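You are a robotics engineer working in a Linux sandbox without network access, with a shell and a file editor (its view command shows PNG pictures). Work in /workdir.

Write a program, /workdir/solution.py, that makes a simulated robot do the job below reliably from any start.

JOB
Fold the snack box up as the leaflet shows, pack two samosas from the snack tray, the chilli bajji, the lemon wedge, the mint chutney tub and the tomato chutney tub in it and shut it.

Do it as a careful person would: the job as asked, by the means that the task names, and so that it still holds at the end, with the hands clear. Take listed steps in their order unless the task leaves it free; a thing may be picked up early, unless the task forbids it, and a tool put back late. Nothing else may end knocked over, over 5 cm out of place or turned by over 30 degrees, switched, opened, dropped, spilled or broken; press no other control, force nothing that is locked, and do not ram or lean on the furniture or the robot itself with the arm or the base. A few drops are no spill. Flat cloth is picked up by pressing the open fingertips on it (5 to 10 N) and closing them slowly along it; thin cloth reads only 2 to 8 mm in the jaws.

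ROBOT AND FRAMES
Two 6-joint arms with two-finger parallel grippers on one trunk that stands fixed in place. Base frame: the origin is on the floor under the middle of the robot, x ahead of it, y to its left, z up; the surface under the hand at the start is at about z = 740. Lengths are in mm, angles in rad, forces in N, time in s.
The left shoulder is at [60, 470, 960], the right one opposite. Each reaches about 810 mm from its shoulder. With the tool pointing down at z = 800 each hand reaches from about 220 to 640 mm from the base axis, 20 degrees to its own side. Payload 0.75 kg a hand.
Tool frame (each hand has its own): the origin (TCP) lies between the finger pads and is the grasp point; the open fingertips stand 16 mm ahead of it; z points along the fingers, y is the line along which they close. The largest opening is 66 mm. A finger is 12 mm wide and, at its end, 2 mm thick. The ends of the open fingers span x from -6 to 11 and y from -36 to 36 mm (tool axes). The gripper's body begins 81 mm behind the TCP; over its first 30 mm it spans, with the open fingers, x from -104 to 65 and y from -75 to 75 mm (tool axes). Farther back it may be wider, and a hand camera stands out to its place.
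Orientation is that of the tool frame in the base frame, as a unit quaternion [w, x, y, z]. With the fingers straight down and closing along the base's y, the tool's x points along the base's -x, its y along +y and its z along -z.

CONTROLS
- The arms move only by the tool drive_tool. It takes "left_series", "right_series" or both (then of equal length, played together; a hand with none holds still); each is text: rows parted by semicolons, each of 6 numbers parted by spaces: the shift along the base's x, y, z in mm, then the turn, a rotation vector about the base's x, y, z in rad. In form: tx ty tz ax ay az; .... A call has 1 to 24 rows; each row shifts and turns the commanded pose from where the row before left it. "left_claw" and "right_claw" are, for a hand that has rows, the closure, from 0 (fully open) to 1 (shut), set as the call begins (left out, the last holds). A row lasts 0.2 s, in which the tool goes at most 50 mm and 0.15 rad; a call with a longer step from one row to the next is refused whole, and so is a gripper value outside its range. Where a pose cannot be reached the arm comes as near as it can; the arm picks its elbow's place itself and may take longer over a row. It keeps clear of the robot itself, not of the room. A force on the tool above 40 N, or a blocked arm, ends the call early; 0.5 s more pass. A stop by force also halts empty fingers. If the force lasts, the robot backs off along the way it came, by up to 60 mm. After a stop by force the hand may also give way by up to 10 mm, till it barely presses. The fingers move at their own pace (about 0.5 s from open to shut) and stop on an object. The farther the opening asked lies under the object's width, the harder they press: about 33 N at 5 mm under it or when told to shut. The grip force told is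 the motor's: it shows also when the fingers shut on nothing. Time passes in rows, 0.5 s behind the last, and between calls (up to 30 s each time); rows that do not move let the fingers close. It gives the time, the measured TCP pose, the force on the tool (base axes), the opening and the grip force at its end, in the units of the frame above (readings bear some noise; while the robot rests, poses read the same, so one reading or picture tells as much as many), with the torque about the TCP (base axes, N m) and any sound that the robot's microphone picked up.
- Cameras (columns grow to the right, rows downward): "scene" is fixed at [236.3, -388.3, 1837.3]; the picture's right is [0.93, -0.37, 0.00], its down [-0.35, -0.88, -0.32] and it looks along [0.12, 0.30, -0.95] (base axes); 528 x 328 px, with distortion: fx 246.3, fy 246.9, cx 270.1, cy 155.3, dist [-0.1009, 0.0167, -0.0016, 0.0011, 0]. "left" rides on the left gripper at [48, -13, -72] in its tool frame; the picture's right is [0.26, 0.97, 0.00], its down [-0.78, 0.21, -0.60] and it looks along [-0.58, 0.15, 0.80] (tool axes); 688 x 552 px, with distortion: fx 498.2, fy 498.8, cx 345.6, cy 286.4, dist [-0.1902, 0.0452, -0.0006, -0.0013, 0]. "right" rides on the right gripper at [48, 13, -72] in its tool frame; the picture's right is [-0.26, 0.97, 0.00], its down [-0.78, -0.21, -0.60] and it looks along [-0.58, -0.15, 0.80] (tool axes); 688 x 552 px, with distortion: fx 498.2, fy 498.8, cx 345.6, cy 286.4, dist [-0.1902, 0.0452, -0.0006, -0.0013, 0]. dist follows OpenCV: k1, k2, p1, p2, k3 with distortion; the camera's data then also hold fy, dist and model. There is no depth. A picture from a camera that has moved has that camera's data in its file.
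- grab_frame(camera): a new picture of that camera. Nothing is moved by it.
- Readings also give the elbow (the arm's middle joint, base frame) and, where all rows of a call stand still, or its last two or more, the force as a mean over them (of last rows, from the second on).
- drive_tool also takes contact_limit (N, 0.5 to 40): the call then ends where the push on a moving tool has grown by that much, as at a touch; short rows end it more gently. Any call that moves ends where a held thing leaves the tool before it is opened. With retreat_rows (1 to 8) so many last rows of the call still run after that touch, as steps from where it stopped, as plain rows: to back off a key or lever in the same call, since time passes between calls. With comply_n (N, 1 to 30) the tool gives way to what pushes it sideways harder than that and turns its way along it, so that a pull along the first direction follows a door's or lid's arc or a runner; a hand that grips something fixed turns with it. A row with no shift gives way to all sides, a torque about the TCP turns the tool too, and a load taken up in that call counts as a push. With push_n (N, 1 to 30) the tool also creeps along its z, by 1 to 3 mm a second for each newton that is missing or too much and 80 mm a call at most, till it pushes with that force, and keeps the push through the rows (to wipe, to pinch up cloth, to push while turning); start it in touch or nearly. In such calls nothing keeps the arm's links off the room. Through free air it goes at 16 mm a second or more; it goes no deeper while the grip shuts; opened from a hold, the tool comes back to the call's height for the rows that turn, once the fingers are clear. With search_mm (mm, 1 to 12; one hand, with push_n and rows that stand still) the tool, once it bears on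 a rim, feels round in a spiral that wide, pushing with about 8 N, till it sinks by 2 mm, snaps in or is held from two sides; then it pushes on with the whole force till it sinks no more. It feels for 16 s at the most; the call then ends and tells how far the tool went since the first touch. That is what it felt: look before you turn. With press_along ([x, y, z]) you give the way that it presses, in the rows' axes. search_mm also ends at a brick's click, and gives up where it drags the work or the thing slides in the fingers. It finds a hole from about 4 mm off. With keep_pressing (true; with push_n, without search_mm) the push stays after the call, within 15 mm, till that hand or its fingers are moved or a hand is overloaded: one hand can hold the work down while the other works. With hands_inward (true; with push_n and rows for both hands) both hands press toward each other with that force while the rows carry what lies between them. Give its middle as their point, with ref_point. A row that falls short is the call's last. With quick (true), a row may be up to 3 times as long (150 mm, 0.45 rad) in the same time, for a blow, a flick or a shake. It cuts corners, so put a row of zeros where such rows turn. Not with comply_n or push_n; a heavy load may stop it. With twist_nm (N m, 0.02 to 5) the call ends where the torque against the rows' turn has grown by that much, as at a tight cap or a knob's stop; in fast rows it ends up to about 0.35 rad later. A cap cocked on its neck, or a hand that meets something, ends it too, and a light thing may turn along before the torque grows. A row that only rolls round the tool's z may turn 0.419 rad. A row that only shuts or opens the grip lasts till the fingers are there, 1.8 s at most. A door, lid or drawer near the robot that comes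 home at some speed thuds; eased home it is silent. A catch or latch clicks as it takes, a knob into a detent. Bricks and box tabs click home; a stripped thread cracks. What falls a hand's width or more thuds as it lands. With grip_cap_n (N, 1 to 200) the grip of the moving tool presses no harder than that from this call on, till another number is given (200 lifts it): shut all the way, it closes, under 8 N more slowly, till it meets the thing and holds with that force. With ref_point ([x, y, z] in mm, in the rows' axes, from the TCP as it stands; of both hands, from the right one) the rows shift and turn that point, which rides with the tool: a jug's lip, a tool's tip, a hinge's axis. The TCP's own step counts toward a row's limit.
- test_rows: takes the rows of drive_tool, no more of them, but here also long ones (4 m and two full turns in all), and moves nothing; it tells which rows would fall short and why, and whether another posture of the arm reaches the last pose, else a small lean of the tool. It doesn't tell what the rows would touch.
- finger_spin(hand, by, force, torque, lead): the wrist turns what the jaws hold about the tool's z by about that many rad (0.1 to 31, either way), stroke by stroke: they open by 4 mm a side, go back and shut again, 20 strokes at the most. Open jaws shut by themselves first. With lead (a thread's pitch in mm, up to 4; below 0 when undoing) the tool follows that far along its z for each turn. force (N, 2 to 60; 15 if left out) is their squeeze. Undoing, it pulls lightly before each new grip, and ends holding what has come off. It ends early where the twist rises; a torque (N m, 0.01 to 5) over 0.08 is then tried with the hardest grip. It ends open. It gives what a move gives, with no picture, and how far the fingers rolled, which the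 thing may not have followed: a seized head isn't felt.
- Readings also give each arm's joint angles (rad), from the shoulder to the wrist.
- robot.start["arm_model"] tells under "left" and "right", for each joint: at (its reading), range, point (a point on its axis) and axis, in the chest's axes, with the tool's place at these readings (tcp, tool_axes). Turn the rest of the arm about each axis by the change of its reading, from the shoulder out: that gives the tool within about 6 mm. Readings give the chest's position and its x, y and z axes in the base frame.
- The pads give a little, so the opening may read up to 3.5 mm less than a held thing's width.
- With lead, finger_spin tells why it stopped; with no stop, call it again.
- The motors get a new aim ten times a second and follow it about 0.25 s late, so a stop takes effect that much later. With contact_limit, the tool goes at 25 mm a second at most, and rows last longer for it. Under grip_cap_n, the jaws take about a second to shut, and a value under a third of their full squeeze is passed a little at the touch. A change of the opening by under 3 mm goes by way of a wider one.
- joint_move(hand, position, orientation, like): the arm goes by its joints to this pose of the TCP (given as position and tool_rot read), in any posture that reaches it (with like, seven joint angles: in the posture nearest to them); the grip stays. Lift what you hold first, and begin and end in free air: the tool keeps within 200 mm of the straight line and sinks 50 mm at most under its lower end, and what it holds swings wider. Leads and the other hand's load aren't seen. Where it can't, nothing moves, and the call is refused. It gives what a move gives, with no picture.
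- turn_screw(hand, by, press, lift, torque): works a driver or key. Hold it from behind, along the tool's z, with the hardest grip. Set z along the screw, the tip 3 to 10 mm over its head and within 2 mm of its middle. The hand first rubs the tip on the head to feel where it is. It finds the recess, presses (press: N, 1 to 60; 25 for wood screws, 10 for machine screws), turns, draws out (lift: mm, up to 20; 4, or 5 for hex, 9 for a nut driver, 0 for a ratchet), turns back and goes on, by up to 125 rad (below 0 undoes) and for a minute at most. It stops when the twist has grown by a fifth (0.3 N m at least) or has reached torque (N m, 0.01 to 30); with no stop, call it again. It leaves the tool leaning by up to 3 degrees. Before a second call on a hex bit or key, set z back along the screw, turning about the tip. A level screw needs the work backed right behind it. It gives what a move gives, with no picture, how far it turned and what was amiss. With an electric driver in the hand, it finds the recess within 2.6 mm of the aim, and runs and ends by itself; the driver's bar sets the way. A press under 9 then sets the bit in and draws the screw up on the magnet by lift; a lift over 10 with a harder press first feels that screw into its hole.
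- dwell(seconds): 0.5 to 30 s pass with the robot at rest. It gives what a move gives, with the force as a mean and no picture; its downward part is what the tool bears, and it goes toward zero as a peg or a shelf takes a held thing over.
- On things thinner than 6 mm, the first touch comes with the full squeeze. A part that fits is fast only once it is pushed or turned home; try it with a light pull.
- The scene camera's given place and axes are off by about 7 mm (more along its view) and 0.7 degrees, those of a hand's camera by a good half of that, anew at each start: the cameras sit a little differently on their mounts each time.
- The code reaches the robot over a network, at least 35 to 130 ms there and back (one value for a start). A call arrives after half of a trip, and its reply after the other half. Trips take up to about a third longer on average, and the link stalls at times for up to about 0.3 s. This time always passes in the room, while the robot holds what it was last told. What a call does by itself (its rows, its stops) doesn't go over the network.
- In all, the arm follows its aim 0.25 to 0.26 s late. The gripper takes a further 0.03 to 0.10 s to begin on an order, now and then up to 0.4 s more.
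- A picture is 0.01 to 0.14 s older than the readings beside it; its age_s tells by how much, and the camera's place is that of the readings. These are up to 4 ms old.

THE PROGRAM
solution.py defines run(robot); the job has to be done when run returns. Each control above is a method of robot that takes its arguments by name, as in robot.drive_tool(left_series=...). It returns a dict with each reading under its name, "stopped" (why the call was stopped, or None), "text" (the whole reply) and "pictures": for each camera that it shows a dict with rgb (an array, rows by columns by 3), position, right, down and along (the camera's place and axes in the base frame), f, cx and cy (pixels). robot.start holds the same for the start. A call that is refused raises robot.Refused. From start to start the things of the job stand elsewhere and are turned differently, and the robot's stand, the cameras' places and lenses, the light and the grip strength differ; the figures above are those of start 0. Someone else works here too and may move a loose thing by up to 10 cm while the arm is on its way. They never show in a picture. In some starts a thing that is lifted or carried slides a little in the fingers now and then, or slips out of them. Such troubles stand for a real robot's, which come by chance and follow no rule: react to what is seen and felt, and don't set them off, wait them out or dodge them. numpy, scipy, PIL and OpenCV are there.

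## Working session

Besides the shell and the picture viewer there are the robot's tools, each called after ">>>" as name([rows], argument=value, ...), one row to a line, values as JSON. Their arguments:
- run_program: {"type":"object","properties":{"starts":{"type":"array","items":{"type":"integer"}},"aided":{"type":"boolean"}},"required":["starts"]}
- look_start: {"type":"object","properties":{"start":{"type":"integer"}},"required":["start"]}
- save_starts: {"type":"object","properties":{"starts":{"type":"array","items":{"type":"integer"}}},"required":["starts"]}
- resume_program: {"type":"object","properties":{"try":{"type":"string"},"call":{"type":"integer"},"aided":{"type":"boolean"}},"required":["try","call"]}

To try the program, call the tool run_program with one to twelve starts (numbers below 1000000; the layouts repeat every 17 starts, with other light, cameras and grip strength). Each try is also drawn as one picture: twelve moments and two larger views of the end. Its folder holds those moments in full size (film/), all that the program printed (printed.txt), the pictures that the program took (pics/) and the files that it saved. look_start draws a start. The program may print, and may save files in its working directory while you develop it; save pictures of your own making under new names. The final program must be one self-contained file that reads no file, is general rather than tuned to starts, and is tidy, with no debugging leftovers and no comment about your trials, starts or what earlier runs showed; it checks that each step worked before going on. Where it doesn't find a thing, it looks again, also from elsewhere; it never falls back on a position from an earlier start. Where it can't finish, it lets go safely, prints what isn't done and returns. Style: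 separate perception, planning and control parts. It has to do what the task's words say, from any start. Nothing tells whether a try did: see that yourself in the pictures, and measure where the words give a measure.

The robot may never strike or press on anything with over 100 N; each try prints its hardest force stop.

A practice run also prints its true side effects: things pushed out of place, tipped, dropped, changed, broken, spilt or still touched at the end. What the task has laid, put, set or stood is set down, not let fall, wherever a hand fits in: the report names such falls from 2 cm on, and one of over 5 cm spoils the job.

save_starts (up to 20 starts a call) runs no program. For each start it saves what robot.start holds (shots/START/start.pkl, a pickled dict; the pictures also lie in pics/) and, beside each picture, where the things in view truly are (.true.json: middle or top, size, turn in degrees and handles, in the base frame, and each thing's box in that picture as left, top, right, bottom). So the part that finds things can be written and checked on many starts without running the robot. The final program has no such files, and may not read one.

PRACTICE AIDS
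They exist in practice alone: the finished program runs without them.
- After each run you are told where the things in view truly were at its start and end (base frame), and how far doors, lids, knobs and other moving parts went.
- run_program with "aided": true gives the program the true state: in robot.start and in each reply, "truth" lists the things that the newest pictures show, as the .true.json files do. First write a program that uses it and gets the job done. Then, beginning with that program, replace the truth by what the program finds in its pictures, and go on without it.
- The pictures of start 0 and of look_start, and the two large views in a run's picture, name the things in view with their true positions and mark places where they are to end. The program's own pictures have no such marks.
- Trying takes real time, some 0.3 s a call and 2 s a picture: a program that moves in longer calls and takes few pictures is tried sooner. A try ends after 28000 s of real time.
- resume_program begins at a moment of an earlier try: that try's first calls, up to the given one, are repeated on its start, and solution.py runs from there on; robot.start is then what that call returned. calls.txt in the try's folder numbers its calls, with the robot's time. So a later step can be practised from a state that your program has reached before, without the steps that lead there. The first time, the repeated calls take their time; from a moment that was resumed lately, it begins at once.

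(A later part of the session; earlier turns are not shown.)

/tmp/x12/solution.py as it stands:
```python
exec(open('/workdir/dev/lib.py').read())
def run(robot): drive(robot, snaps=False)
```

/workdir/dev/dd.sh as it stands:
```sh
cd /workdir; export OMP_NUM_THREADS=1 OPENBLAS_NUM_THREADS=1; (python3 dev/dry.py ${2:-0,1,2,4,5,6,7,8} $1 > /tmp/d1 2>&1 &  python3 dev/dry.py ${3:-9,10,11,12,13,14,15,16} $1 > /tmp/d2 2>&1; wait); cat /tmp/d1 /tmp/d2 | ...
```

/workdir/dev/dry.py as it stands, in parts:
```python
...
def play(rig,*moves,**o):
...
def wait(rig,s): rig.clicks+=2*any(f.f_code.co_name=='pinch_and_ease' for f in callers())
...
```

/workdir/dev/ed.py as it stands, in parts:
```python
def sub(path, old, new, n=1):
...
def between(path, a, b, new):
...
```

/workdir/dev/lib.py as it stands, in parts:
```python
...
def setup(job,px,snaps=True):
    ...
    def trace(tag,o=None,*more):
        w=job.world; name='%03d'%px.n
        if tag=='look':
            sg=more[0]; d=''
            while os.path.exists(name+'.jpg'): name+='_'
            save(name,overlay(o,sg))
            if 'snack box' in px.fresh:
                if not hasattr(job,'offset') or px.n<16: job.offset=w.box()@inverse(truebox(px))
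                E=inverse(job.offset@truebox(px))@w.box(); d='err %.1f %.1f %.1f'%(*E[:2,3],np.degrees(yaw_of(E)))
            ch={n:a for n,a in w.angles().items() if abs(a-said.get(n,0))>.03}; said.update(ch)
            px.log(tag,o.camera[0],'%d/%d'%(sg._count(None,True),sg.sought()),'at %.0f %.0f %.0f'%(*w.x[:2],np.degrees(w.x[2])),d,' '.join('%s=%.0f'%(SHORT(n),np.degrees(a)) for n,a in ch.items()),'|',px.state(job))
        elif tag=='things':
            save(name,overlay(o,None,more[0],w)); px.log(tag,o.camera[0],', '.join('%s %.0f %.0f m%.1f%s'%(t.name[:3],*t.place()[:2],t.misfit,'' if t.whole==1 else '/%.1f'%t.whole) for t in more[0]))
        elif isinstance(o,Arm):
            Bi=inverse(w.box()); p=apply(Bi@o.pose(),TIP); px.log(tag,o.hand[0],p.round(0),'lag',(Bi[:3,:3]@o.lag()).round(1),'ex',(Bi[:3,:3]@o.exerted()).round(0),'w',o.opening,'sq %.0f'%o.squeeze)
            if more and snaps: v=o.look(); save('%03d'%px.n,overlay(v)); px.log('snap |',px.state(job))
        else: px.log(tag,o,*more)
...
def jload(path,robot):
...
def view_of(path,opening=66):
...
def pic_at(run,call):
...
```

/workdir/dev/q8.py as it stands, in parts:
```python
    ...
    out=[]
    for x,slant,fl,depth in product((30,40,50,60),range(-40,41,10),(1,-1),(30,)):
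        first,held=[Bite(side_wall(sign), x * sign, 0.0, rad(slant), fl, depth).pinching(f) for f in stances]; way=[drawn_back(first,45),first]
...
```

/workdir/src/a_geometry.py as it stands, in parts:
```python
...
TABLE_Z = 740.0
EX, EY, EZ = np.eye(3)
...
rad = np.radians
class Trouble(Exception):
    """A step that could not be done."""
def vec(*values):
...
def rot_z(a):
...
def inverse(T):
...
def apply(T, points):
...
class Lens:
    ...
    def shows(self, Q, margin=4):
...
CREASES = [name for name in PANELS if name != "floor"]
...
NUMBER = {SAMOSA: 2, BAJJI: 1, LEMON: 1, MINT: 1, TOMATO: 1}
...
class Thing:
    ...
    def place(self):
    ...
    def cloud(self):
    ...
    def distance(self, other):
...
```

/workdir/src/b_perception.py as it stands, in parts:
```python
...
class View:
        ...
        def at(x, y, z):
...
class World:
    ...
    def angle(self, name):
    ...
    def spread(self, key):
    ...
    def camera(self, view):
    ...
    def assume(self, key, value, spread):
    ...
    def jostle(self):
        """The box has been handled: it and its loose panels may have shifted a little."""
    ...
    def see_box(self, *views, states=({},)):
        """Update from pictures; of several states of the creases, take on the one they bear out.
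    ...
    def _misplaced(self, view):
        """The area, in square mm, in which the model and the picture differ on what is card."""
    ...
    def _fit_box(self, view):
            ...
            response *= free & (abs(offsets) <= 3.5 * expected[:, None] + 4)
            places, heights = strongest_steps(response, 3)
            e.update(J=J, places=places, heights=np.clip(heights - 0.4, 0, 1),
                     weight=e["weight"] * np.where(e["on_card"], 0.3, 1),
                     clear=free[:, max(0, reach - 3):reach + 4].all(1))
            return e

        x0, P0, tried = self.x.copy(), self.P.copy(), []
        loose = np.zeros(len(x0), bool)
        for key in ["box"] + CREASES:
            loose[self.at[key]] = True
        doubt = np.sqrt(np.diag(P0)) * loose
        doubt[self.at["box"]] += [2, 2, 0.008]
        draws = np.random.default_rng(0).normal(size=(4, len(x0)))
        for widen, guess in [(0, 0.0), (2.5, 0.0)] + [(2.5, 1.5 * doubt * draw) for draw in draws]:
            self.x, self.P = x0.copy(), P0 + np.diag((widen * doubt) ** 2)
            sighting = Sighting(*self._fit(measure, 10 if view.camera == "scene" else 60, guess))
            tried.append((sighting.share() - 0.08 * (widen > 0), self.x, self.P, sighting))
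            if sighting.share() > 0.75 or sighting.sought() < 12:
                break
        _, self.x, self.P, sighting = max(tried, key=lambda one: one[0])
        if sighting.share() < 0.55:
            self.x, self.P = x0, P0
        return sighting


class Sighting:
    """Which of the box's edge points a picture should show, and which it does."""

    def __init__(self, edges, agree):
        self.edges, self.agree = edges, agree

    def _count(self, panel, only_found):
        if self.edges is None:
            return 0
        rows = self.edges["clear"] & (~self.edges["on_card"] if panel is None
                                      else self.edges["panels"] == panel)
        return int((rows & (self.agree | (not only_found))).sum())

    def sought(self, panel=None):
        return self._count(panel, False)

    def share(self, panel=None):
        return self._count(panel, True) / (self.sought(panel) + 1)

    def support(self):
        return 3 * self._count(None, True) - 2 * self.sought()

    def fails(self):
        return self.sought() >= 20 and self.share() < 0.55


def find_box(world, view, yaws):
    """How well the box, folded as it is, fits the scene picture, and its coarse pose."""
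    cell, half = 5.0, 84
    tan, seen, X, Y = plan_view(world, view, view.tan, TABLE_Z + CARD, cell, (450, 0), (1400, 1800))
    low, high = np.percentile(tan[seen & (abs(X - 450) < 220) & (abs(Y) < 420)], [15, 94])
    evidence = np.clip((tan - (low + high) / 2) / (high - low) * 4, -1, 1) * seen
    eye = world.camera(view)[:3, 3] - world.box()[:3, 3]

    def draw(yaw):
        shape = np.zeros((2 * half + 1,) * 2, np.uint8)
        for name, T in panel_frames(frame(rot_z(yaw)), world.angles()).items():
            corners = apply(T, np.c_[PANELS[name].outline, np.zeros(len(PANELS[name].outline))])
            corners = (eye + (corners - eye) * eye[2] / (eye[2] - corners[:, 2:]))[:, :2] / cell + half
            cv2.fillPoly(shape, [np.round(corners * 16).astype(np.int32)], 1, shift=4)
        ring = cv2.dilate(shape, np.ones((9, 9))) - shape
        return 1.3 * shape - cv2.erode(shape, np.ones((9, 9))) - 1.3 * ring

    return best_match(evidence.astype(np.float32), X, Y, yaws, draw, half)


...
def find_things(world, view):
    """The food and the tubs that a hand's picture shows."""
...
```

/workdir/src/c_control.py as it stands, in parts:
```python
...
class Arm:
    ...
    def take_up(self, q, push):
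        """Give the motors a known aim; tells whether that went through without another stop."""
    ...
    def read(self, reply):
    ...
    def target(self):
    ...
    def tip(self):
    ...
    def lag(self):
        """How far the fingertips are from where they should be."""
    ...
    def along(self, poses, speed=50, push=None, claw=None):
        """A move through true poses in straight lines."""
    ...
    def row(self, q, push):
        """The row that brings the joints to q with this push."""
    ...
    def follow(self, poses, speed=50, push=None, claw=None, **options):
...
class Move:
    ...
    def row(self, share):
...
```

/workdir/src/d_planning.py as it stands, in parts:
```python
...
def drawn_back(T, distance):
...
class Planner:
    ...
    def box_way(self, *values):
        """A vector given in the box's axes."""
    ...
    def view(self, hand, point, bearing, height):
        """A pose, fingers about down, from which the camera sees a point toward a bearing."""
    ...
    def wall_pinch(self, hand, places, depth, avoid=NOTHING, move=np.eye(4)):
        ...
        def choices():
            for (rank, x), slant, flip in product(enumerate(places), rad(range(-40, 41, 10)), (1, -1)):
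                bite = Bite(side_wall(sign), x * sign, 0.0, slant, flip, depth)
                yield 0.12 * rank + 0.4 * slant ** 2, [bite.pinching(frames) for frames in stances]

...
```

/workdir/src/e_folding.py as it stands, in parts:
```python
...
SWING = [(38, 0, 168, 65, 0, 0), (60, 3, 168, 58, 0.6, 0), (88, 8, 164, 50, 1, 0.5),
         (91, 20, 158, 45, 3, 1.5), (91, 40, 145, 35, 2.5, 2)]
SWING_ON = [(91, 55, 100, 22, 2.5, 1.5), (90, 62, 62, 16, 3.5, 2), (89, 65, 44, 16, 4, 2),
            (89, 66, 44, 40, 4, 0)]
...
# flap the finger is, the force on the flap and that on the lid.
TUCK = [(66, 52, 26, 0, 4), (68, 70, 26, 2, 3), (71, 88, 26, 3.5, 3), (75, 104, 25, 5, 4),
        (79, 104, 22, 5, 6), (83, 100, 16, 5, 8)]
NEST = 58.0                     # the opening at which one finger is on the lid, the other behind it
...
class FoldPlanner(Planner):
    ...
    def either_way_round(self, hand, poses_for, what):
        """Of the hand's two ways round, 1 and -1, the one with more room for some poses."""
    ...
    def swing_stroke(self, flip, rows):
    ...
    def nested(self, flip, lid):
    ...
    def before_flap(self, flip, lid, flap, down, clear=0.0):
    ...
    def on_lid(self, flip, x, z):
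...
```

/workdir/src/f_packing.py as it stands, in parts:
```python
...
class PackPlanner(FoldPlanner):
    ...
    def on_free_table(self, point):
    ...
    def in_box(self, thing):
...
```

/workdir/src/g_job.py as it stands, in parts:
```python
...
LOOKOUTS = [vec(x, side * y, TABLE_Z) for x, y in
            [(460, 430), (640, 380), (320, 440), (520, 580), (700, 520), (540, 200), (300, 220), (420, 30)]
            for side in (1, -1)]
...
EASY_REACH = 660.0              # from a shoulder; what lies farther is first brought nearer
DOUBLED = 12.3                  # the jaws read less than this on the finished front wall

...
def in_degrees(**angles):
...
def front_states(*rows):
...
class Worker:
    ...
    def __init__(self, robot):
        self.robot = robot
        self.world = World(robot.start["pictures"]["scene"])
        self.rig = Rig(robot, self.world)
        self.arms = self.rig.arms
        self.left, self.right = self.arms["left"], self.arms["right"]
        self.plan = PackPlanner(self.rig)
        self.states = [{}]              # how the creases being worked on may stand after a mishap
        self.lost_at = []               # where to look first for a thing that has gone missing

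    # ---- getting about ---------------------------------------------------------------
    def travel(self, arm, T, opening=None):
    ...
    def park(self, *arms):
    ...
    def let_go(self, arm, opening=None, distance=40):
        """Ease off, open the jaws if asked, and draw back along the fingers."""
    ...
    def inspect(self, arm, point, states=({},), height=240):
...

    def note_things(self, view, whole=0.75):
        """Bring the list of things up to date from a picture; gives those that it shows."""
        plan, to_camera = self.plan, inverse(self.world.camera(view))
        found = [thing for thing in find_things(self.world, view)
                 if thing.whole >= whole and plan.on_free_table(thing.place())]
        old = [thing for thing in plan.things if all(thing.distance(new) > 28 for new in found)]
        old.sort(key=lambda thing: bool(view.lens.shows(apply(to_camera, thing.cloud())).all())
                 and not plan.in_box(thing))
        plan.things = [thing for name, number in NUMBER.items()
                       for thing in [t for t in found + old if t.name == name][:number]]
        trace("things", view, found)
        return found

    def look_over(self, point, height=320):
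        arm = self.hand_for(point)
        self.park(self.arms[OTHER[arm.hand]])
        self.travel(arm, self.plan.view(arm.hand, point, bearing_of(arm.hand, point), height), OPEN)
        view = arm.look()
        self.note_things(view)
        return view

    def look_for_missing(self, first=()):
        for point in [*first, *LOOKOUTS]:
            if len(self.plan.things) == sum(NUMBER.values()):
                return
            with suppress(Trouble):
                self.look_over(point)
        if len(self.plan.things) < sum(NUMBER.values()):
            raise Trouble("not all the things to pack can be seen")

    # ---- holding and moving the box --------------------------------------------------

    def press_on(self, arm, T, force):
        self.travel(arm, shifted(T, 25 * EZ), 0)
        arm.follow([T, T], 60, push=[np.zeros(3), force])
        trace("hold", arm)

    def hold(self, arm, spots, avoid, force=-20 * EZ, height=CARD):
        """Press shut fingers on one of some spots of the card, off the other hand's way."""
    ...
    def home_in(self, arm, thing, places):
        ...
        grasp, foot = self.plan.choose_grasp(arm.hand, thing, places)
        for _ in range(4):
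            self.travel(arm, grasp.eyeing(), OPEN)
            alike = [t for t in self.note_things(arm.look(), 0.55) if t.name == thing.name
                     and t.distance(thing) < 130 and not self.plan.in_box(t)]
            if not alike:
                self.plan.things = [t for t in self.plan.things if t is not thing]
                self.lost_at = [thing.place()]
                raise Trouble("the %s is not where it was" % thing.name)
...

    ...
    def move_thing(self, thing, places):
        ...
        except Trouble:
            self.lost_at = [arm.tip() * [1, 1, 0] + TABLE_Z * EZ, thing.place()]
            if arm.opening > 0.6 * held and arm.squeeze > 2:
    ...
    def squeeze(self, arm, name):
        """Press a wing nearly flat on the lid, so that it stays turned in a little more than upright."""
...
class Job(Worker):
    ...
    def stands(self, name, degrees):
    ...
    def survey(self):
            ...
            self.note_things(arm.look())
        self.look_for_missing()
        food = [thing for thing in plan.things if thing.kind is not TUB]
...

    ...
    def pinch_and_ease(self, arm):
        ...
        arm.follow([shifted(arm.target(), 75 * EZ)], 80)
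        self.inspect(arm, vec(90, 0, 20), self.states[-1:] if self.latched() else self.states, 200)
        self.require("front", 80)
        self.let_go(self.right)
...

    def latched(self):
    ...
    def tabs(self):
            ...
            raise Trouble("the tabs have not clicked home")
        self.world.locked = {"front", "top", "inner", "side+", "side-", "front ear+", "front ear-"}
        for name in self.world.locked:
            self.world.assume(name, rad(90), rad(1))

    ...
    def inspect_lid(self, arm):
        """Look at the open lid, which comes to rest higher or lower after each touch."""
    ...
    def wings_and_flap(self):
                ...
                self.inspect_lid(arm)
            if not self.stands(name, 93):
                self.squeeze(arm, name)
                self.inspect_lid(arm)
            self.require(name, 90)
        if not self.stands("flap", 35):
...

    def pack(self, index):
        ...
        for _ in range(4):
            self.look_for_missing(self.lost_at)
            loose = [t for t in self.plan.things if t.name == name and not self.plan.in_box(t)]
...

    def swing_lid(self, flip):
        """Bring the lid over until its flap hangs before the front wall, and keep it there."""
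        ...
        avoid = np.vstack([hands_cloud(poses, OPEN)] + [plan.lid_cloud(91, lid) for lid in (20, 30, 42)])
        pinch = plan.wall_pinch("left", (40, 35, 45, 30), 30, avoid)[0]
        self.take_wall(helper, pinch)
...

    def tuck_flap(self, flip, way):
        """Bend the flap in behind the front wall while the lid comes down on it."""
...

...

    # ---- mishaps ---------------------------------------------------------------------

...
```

View /workdir/v/a.png

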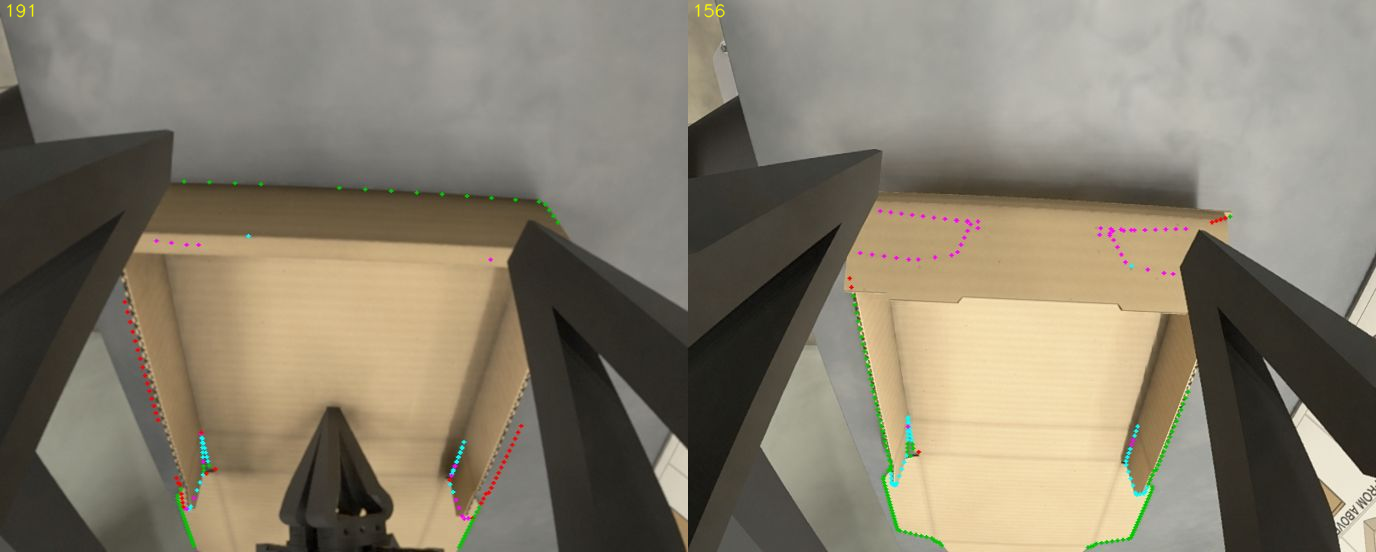

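```bash
cd /workdir; cat dev/ed.py; cat > /tmp/e1.py <<'E'
exec(open('/workdir/dev/ed.py').read())
B,C,D,F,G=('b_perception','c_control','d_planning','e_folding','g_job')
sub(B,'''        loose = np.zeros(len(x0), bool)
        for key in ["box"] + CREASES:
            loose[self.at[key]] = True
        doubt = np.sqrt(np.diag(P0)) * loose
        doubt[self.at["box"]] += [2, 2, 0.008]
''','''        doubt = np.zeros(len(x0))
        doubt[self.at["box"]] = self.spread("box") + [2, 2, 0.008]
        for name in set(CREASES) - self.locked:
            doubt[self.at[name]] = min(self.spread(name)[0], rad(3))
''')
between(B,'class Sighting:','def find_box(','''class Sighting:
    """How many of the box's edge points a picture should show, and how many it does."""

    def __init__(self, edges, agree):
        self.edges, self.agree = edges, agree  # trace
        self.sought = self.found = self.faint_sought = self.faint_found = 0
        if edges is not None:
            plain, faint = edges["clear"] & ~edges["on_card"], edges["clear"] & edges["on_card"]
            self.sought, self.found = plain.sum(), (plain & agree).sum()
            self.faint_sought, self.faint_found = faint.sum(), (faint & agree).sum()

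    def share(self):
        return self.found / (self.sought + 1)

    def support(self):
        """Edges that are seen against other card are faint, and count less."""
        return 3 * self.found - 2 * self.sought + 0.8 * self.faint_found - 0.4 * self.faint_sought

    def fails(self):
        return self.sought >= 20 and self.share() < 0.55


''')
sub(B,'sighting.sought() < 12','sighting.sought < 12')
sub(D,'rad(range(-40, 41, 10))','rad(range(-50, 51, 10))')
sub(C,'''        for _ in range(4):
            if all(arm.take_up(q, push) for arm, q, push in wanted):
                return
''','''        for seconds in (0.5, 1, 2, 3, 4, 4):
            if all(arm.take_up(q, push) for arm, q, push in wanted):
                return
            self.wait(seconds)
''')
sub(F,'''(71, 88, 26, 3.5, 3), (75, 104, 25, 5, 4),
        (79, 104, 22, 5, 6), (83, 100, 16, 5, 8)]''','''(71, 92, 26, 3.5, 3), (74, 116, 25, 5, 3),
        (77, 119, 23, 5, 4), (80, 117, 20, 5, 6), (83, 108, 16, 5, 8)]''')
sub(G,'''        self.lost_at = []               # where to look first for a thing that has gone missing
''','''        self.leads = []                 # where to look first for a thing that is missing
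        self.searches = 0
''')
between(G,'    def note_things(','    def look_over(','''    def note_things(self, view, whole=0.75):
        """Bring the list of things up to date from a picture; gives those that it shows."""
        plan, to_camera = self.plan, inverse(self.world.camera(view))
        glimpsed = [thing for thing in find_things(self.world, view) if plan.on_free_table(thing.place())]
        found = [thing for thing in glimpsed if thing.whole >= whole]
        old = [thing for thing in plan.things if all(thing.distance(new) > 28 for new in found)]
        old.sort(key=lambda thing: bool(view.lens.shows(apply(to_camera, thing.cloud())).all())
                 and not plan.in_box(thing))
        plan.things = [thing for name, number in NUMBER.items()
                       for thing in [t for t in found + old if t.name == name][:number]]
        self.leads += [thing.place() for thing in glimpsed if self.is_missing(thing.name)
                       and all(thing.distance(known) > 28 for known in plan.things)]
        trace("things", view, glimpsed)
        return found

    def is_missing(self, name):
        return sum(thing.name == name for thing in self.plan.things) < NUMBER[name]

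''')
between(G,'    def look_for_missing(','    # ---- holding and moving','''    def look_for_missing(self):
        """Follow up the leads and look the table over, each time from a little elsewhere."""
        aside = rot_z(2.4 * self.searches) @ (55 * EX) * (self.searches > 0)
        lookouts = [point + aside for point in LOOKOUTS]
        for _ in range(len(LOOKOUTS) + 8):
            if not any(map(self.is_missing, NUMBER)) or not lookouts:
                break
            with suppress(Trouble):
                self.look_over(self.leads.pop() if self.leads else lookouts.pop(0))
        self.leads = []
        if any(map(self.is_missing, NUMBER)):
            self.searches += 1
            raise Trouble("the %s cannot be seen" % next(filter(self.is_missing, NUMBER)))

''')
sub(G,'self.lost_at = [thing.place()]','self.leads.append(thing.place())')
sub(G,'self.lost_at = [arm.tip() * [1, 1, 0] + TABLE_Z * EZ, thing.place()]','self.leads += [thing.place(), arm.tip() * [1, 1, 0] + TABLE_Z * EZ]')
sub(G,'self.look_for_missing(self.lost_at)','self.look_for_missing()')
sub(G,'''DOUBLED = 12.3 ''','''LOCKED = ("front", "top", "inner", "side+", "side-", "front ear+", "front ear-")      # by the tabs
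DOUBLED = 12.3 ''')
sub(G,'''        self.inspect(arm, vec(90, 0, 20), self.states[-1:] if self.latched() else self.states, 200)
''','''        upright = dict.fromkeys(LOCKED, rad(90))
        self.inspect(arm, vec(90, 0, 20), [upright] + ([] if self.latched() else self.states), 200)
''')
sub(G,'''        self.world.locked = {"front", "top", "inner", "side+", "side-", "front ear+", "front ear-"}
        for name in self.world.locked:
''','''        self.world.locked = set(LOCKED)
        for name in LOCKED:
''')
sub(G,'''            if not self.stands(name, 93):
                self.squeeze(arm, name)
                self.inspect_lid(arm)
''','''            for enough in (93, 91, 90):
                if not self.stands(name, enough):
                    self.squeeze(arm, name)
                    self.inspect_lid(arm)
''')
between(G,'    def tuck_flap(','    # ---- mishaps','''    def tuck_flap(self, flip, way, rows):
        """Bend the flap in behind the front wall while the lid comes down on it."""
        plan, arm, helper = self.plan, self.right, self.left
        self.travel(helper, plan.before_flap(way, rows[0][0], min(rows[0][1], 80), rows[0][2], 25), 0)
        for lid, flap, down, force, weight in rows:
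            self.rig.play(helper.along([plan.before_flap(way, lid, flap, down)], 40,
                                       plan.box_way(-force, 0, -0.3 * force)),
                          arm.along([plan.nested(flip, lid)], push=plan.box_way(1.2 * force, 0, -weight)))
            trace("tuck", helper, "snap")
            trace("nest", arm)
        self.rig.play(helper.along([drawn_back(helper.target(), 40)], 40), arm.along([arm.target()], push=-4 * EZ))
        helper.follow([plan.on_lid(way, 100, 105), plan.on_lid(way, 70, 98)], 80)

    def press_lid(self, way):
        for height in (74, 63, 52):
            self.left.follow([self.plan.on_lid(way, 70, height)], 40, -4 * EZ)
            trace("pressed", self.left)
            if self.left.lag()[2] < -7:
                raise Trouble("the lid does not go down")
        self.rig.wait(15)

    def shut(self):
        plan, world, arm, helper = self.plan, self.world, self.right, self.left
        self.park(arm, helper)
        self.inspect(helper, vec(-40, 0, 30), height=280)
        self.park(helper)
        flap = world.angle("flap")
        ajar = [dict(in_degrees(back=a, lid=b), flap=flap) for a, b in ((36, 3), (45, 20), (52, 35), (55, 50))]
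        self.states = ajar + [in_degrees(back=87, lid=a, flap=87) for a in (81, 93)]
        flip = plan.either_way_round("right", lambda f: plan.swing_stroke(f, SWING + SWING_ON)[0], "swing the lid")
        way = plan.either_way_round("left", lambda f: [plan.before_flap(f, *row[:3]) for row in TUCK],
                                    "tuck the flap in")
        if self.closed_by(174):
            self.travel(helper, plan.on_lid(way, 70, 110), 0)
        elif self.closed_by(160):
            self.travel(arm, drawn_back(plan.nested(flip, 78), 30), NEST)
            arm.follow([plan.nested(flip, 78)], 25)
            self.tuck_flap(flip, way, TUCK[-3:])
        else:
            self.swing_lid(flip)
            self.tuck_flap(flip, way, TUCK)
        self.press_lid(way)
        self.let_go(arm)
        self.let_go(helper)
        for name in ("back", "lid", "flap", "wing+", "wing-"):
            world.assume(name, rad(90), rad(2))
        self.park(arm)
        self.inspect(helper, vec(40, 0, 45), self.states)
        self.park(helper)
        if not self.closed_by(175):
            raise Trouble("the lid is not down")

    def closed_by(self, degrees):
        """Whether the lid has come round so far from lying flat; 180 is shut."""
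        return self.world.angle("back") + self.world.angle("lid") > rad(degrees)

''')
E
python /tmp/e1.py; sed -i "s/sg._count(None,True),sg.sought()/sg.found,sg.sought/" dev/lib.py; grep -n "lost_at" src/*.py dev/*.py
cat > dev/q2.py <<'E'
exec(open('/workdir/dev/lib.py').read())
class R: start={}; Refused=KeyError
os.chdir('/tmp')
import copy,builtins
last=[]
def trace(tag,*a):
    if tag=='look': last.append(a[1])
def test(run,step,call,states,pre={}):
    job,px=jload('/workdir/runs/%s/s%02d.pkl'%(run,step),R()); v=view_of(pic_at(run,call)); out=[]
    for st in states:
        w=copy.deepcopy(job.world); w.jostle(); w.see_box(v,states=[st]); sg=last[-1]
        out.append('%s: %d/%d f%d/%d S%.0f'%('/'.join('%.0f'%np.degrees(w.angle(n)) for n in list(st)[:3]),sg.found,sg.sought,sg.faint_found,sg.faint_sought,sg.support()-w._misplaced(v)/60))
    print(run,call,' | '.join(out))
S=[{'side+':rad(a)} for a in (15,40,62,85)]
test('060_start12',3,89,S); test('060_start12',3,106,S); test('060_start12',3,109,S)
F=front_states((0,0,0),(20,1,1),(50,10,3),(50,56,14))
test('066_start25',6,156,F);test('060_start12',6,220,F); test('060_start12',6,224,F); test('060_start12',6,227,F)
G=front_states((50,56,14),(53,55,35),(53,55,60),(90,79,100))+[dict.fromkeys(LOCKED,rad(90))]
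test('066_start32',6,191,G);test('060_start12',6,233,G); test('060_start12',7,319,G); test('060_start5',7,253,G);test('060_start5',7,264,G); test('060_start5',7,267,G); test('060_start6',7,254,G); test('060_start13',7,266,G);test('060_start13',7,277,G);test('060_start13',7,280,G)
H=[dict(in_degrees(back=a, lid=b,flap=56)) for a, b in ((36, 3), (45, 20), (52, 35), (55, 50))]+[in_degrees(back=87, lid=a, flap=87) for a in (81, 93)]
test('066_start32',17,515,H);test('066_start31',17,555,H);test('066_start25',17,603,H)
E
python dev/q2.py; python dev/q8.py 24 | head -3
```

```text
def sub(path, old, new, n=1):
    path='/workdir/src/'+path if '/' not in path else path
    s=open(path).read(); assert s.count(old)>=1, (path, old[:60]); open(path,'w').write(s.replace(old,new) if n==0 else s.replace(old,new,n))
def between(path, a, b, new):
    "replace from a (inclusive) up to b (exclusive)"
    path='/workdir/src/'+path if '/' not in path else path
    s=open(path).read(); i=s.index(a); j=s.index(b,i+len(a)); open(path,'w').write(s[:i]+new+s[j:])
src/g_job.py:43:        self.lost_at = []               # where to look first for a thing that has gone missing
src/g_job.py:214:                self.lost_at = [thing.place()]
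src/g_job.py:257:            self.lost_at = [arm.tip() * [1, 1, 0] + TABLE_Z * EZ, thing.place()]
src/g_job.py:690:            self.look_for_missing(self.lost_at)
24 [386.4  16.6] 87.72790612847878 {'front': 91, 'top': 87, 'inner': 88, 'back': 31, 'lid': 7, 'flap': 56, 'side+': 88, 'front ear+': 96, 'back ear+': 89, 'wing+': 97, 'side-': 90, 'front ear-': 94, 'back ear-': 87, 'wing-': 92}
   (np.float64(6.369185530007087), 40, -40, -1, array([21., 21., 21., 12., 28., 28., 28.,  6.]))
   (np.float64(1.7606196552585573), 60, -30, -1, array([14., 14., 14.,  2., 23., 23., 23.,  5.]))Traceback (most recent call last):
  File "/tmp/e1.py", line 3, in <module>
    sub(B,'''        loose = np.zeros(len(x0), bool)
    ~~~^^^^^^^^^^^^^^^^^^^^^^^^^^^^^^^^^^^^^^^^^^^^^
            for key in ["box"] + CREASES:
            ^^^^^^^^^^^^^^^^^^^^^^^^^^^^^
    ...<6 lines>...
                doubt[self.at[name]] = min(self.spread(name)[0], rad(3))
                ^^^^^^^^^^^^^^^^^^^^^^^^^^^^^^^^^^^^^^^^^^^^^^^^^^^^^^^^
    ''')
    ^^^^
  File "<string>", line 3, in sub
FileNotFoundError: [Errno 2] No such file or directory: '/workdir/src/b_perception'
Traceback (most recent call last):
  File "/workdir/dev/q2.py", line 15, in <module>
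    test('060_start12',3,89,S); test('060_start12',3,106,S); test('060_start12',3,109,S)
    ~~~~^^^^^^^^^^^^^^^^^^^^^^
  File "/workdir/dev/q2.py", line 12, in test
    out.append('%s: %d/%d f%d/%d S%.0f'%('/'.join('%.0f'%np.degrees(w.angle(n)) for n in list(st)[:3]),sg.found,sg.sought,sg.faint_found,sg.faint_sought,sg.support()-w._misplaced(v)/60))
                                                                                                       ^^^^^^^^
AttributeError: 'Sighting' object has no attribute 'found'
```

```bash
cd /workdir; sed -i "s/^B,C,D,F,G=.*/B,C,D,F,G=(n+'.py' for n in ('b_perception','c_control','d_planning','e_folding','g_job'))/" /tmp/e1.py; echo "A,B,C,D,F,P,G=(n+'.py' for n in ('a_geometry','b_perception','c_control','d_planning','e_folding','f_packing','g_job'))" >> dev/ed.py; python /tmp/e1.py;  grep -n "lost_at" src/*.py dev/*.py; python dev/q2.py; sed -i 's/range(-40,41,10)/range(-50,51,10)/' dev/q8.py; python dev/q8.py 24 25
```

```text
060_start12 89 15: 46/50 f43/46 S-13 | 40: 45/51 f45/46 S-17 | 84: 69/76 f32/32 S44 | 84: 64/85 f45/45 S16
060_start12 106 15: 138/182 f87/93 S15 | 40: 139/179 f92/98 S26 | 75: 146/184 f90/99 S67 | 82: 145/189 f90/100 S61
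060_start12 109 16: 103/113 f84/89 S61 | 40: 103/114 f82/88 S58 | 84: 152/158 f65/67 S136 | 84: 143/167 f82/83 S97
066_start25 156 0/0/0: 119/172 f41/96 S-229 | 20/1/1: 119/170 f41/96 S-190 | 50/10/3: 121/134 f41/96 S80 | 54/59/16: 124/130 f65/68 S125
060_start12 220 0/0/0: 102/168 f27/75 S-273 | 20/1/1: 102/167 f27/75 S-235 | 51/10/3: 105/133 f27/75 S33 | 54/58/14: 113/116 f48/51 S124
060_start12 224 0/0/0: 159/191 f35/88 S-132 | 20/1/1: 159/193 f35/88 S-148 | 55/12/4: 163/224 f35/88 S14 | 53/58/14: 180/185 f62/63 S187
060_start12 227 10/5/4: 129/161 f72/86 S56 | 17/-1/-1: 130/165 f71/86 S51 | 54/34/31: 156/162 f73/89 S142 | 50/54/13: 154/162 f73/89 S135
066_start32 191 49/56/14: 70/92 f45/67 S-30 | 53/55/35: 55/92 f35/68 S-72 | 53/55/60: 56/93 f38/72 S-71 | 88/79/100: 68/91 f35/50 S24 | 93/90/90: 75/91 f47/53 S48
060_start12 233 53/57/13: 95/99 f47/51 S100 | 51/50/30: 88/96 f48/53 S85 | 52/54/59: 88/100 f46/58 S71 | 83/79/100: 79/99 f26/54 S30 | 90/90/90: 78/107 f32/43 S-16
060_start12 319 54/50/9: 84/92 f46/51 S82 | 54/54/35: 77/92 f30/56 S42 | 53/56/61: 77/90 f32/63 S43 | 75/79/100: 70/89 f28/84 S15 | 90/90/90: 77/107 f28/41 S-11
060_start5 253 50/56/14: 71/95 f43/61 S-35 | 53/55/35: 71/91 f44/65 S-13 | 52/53/58: 73/94 f43/67 S-15 | 89/79/100: 91/95 f45/47 S97 | 89/90/90: 91/95 f45/48 S97
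060_start5 264 51/56/14: 155/185 f31/65 S-8 | 55/59/38: 163/187 f31/66 S31 | 52/52/57: 160/188 f32/69 S10 | 90/79/100: 172/192 f34/44 S130 | 90/90/90: 169/192 f36/48 S121
060_start5 267 50/56/14: 106/157 f40/92 S-74 | 53/55/35: 106/115 f40/92 S37 | 51/54/59: 107/145 f65/117 S-10 | 92/77/97: 123/128 f72/86 S110 | 92/89/88: 121/126 f74/87 S110
060_start6 254 50/56/14: 79/96 f49/68 S5 | 53/55/35: 79/95 f50/71 S18 | 53/55/60: 79/95 f49/74 S17 | 93/79/100: 82/93 f51/56 S71 | 93/90/90: 82/94 f50/55 S68
060_start13 266 55/64/19: 87/91 f28/67 S69 | 54/57/36: 88/92 f29/67 S71 | 51/53/59: 76/94 f24/66 S25 | 91/79/100: 78/101 f17/53 S16 | 90/90/90: 77/101 f19/54 S14
060_start13 277 52/62/18: 173/190 f42/71 S136 | 51/55/34: 181/191 f42/72 S158 | 52/52/57: 172/189 f42/78 S131 | 89/79/100: 150/196 f39/56 S-10 | 89/90/90: 152/196 f39/59 S-7
060_start13 280 53/56/14: 94/140 f74/93 S-45 | 55/55/35: 94/99 f74/93 S64 | 54/58/59: 110/123 f68/110 S51 | 79/77/97: 101/115 f78/98 S44 | 80/89/89: 89/114 f80/101 S10
066_start32 515 36/3/56: 63/93 f4/45 S-227 | 45/20/56: 63/100 f4/46 S-261 | 52/35/56: 63/111 f4/48 S-306 | 58/53/56: 67/102 f13/63 S-317 | 89/86/87: 76/86 f3/7 S48 | 89/93/87: 78/94 f3/6 S39
066_start31 555 36/3/56: 73/115 f3/44 S-247 | 45/20/56: 73/115 f3/44 S-265 | 52/35/56: 73/128 f3/47 S-316 | 57/52/56: 73/130 f5/57 S-371 | 89/84/87: 80/97 f28/29 S43 | 89/93/87: 87/103 f3/4 S45
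066_start25 603 36/3/56: 73/117 f7/46 S-258 | 45/20/56: 71/115 f7/46 S-277 | 52/35/56: 71/107 f7/48 S-281 | 55/50/56: 71/117 f7/50 S-333 | 89/86/87: 82/96 f9/11 S41 | 89/93/87: 85/98 f7/7 S47
24 [386.4  16.6] 87.72790612847878 {'front': 91, 'top': 87, 'inner': 88, 'back': 31, 'lid': 7, 'flap': 56, 'side+': 88, 'front ear+': 96, 'back ear+': 89, 'wing+': 97, 'side-': 90, 'front ear-': 94, 'back ear-': 87, 'wing-': 92}
   (np.float64(6.369185530007087), 40, -40, -1, array([21., 21., 21., 12., 28., 28., 28.,  6.]))
   (np.float64(1.7606196552585573), 60, -30, -1, array([14., 14., 14.,  2., 23., 23., 23.,  5.]))
   (np.float64(-0.6852959127587832), 50, -40, -1, array([23., 20., 23., -1., 29., 29., 29., 14.]))
   (np.float64(-1.2912589011826867), 30, -40, -1, array([20., 20., 19., 23., 27., 27., 26., -1.]))
25 [391.7  47.1] 78.63613997843207 {'front': 91, 'top': 88, 'inner': 87, 'back': 39, 'lid': 0, 'flap': 56, 'side+': 88, 'front ear+': 95, 'back ear+': 87, 'wing+': 99, 'side-': 89, 'front ear-': 94, 'back ear-': 84, 'wing-': 95}
   (np.float64(6.613709150703983), 40, -40, -1, array([34., 27., 25., 12., 37., 37., 34.,  7.]))
   (np.float64(1.7203982749204205), 60, -30, -1, array([25., 25., 25.,  2., 34., 34., 34.,  5.]))
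   (np.float64(-0.6502416431843328), 50, -40, -1, array([35., 29., 35., -1., 37., 37., 37., 14.]))
   (np.float64(-1.046735280485791), 30, -40, -1, array([33., 25., 19., 23., 37., 37., 27., -1.]))
```

```bash
cd /workdir; cat > /tmp/e2.py <<'E'
exec(open('/workdir/dev/ed.py').read())
sub(D,'rad(range(-50, 51, 10))','rad(range(-40, 41, 10))')
sub(G,'(40, 35, 45, 30), 30, avoid','(40, 43, 37, 46, 34), 30, avoid')
sub(G,'''        self.states = ajar + [in_degrees(back=87, lid=a, flap=87) for a in (81, 93)]
''','''        self.states = ajar + [in_degrees(back=87, lid=81, flap=87)]
''')
sub(G,'self.closed_by(174)','self.closed_by(171)')
sub(G,'self.closed_by(175)','self.closed_by(171)')
sub(G,'''        self.press_lid(way)
''','''        self.press_lid(way)
        self.states = self.states + [in_degrees(back=87, lid=93, flap=87)]
''')
E
python /tmp/e2.py; cat dev/dg.sh; time bash dev/dg.sh 17 2>&1 | tail -30
```

```text
/workdir/dev/dd.sh "$@" 2>&1 | grep -o -e "^[0-9]* [0-9]*s" -e "![lr]\[[0-9, ]*\] [A-Z0-9 :.-]*" -e "TROUBLE[^;]*"  -e "Error.*" -e "BRING[^;<]*" | tr '\n' ' ' | sed 's/ \([0-9]* [0-9]*s\) /\n\1 /g'
0 18s BRING [430.  30.] 90  BRING [365.  20.] 90 
1 17s BRING [430.  50.] 90  BRING [365.  30.] 90 
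2 17s BRING [430.  20.] 90 
4 19s BRING [430.  20.] 90 
5 18s BRING [430.  20.] 90 
6 18s BRING [430.  20.] 90 
7 21s BRING [430. -40.] 90  BRING [365. -50.] 90  BRING [380.  20.] 90 
8 16s BRING [380.  20.] 96 
9 20s BRING [430. -20.] 90  BRING [365. -50.] 90  BRING [380.  20.] 90 
10 16s BRING [365.  20.] 84 
11 17s BRING [430.  20.] 90 
12 20s BRING [422.   0.] 90 
13 18s BRING [430.  20.] 90  BRING [380.   0.] 90 
14 18s BRING [430.  10.] 90 
15 19s BRING [430.  20.] 90 
16 17s BRING [422.  60.] 90  BRING [380.  20.] 90  
real	2m26.151s
user	4m38.597s
sys	0m0.196s
```

```bash
cd /workdir; grep -c "closed_by" src/g_job.py; python dev/build.py dev && python -c "import ast;ast.parse(open('solution.py').read())" && wc -l solution.py; ls runs | tail -3
```

```text
4
2970 lines
2969 solution.py
066_start31
066_start32
066_start33
```

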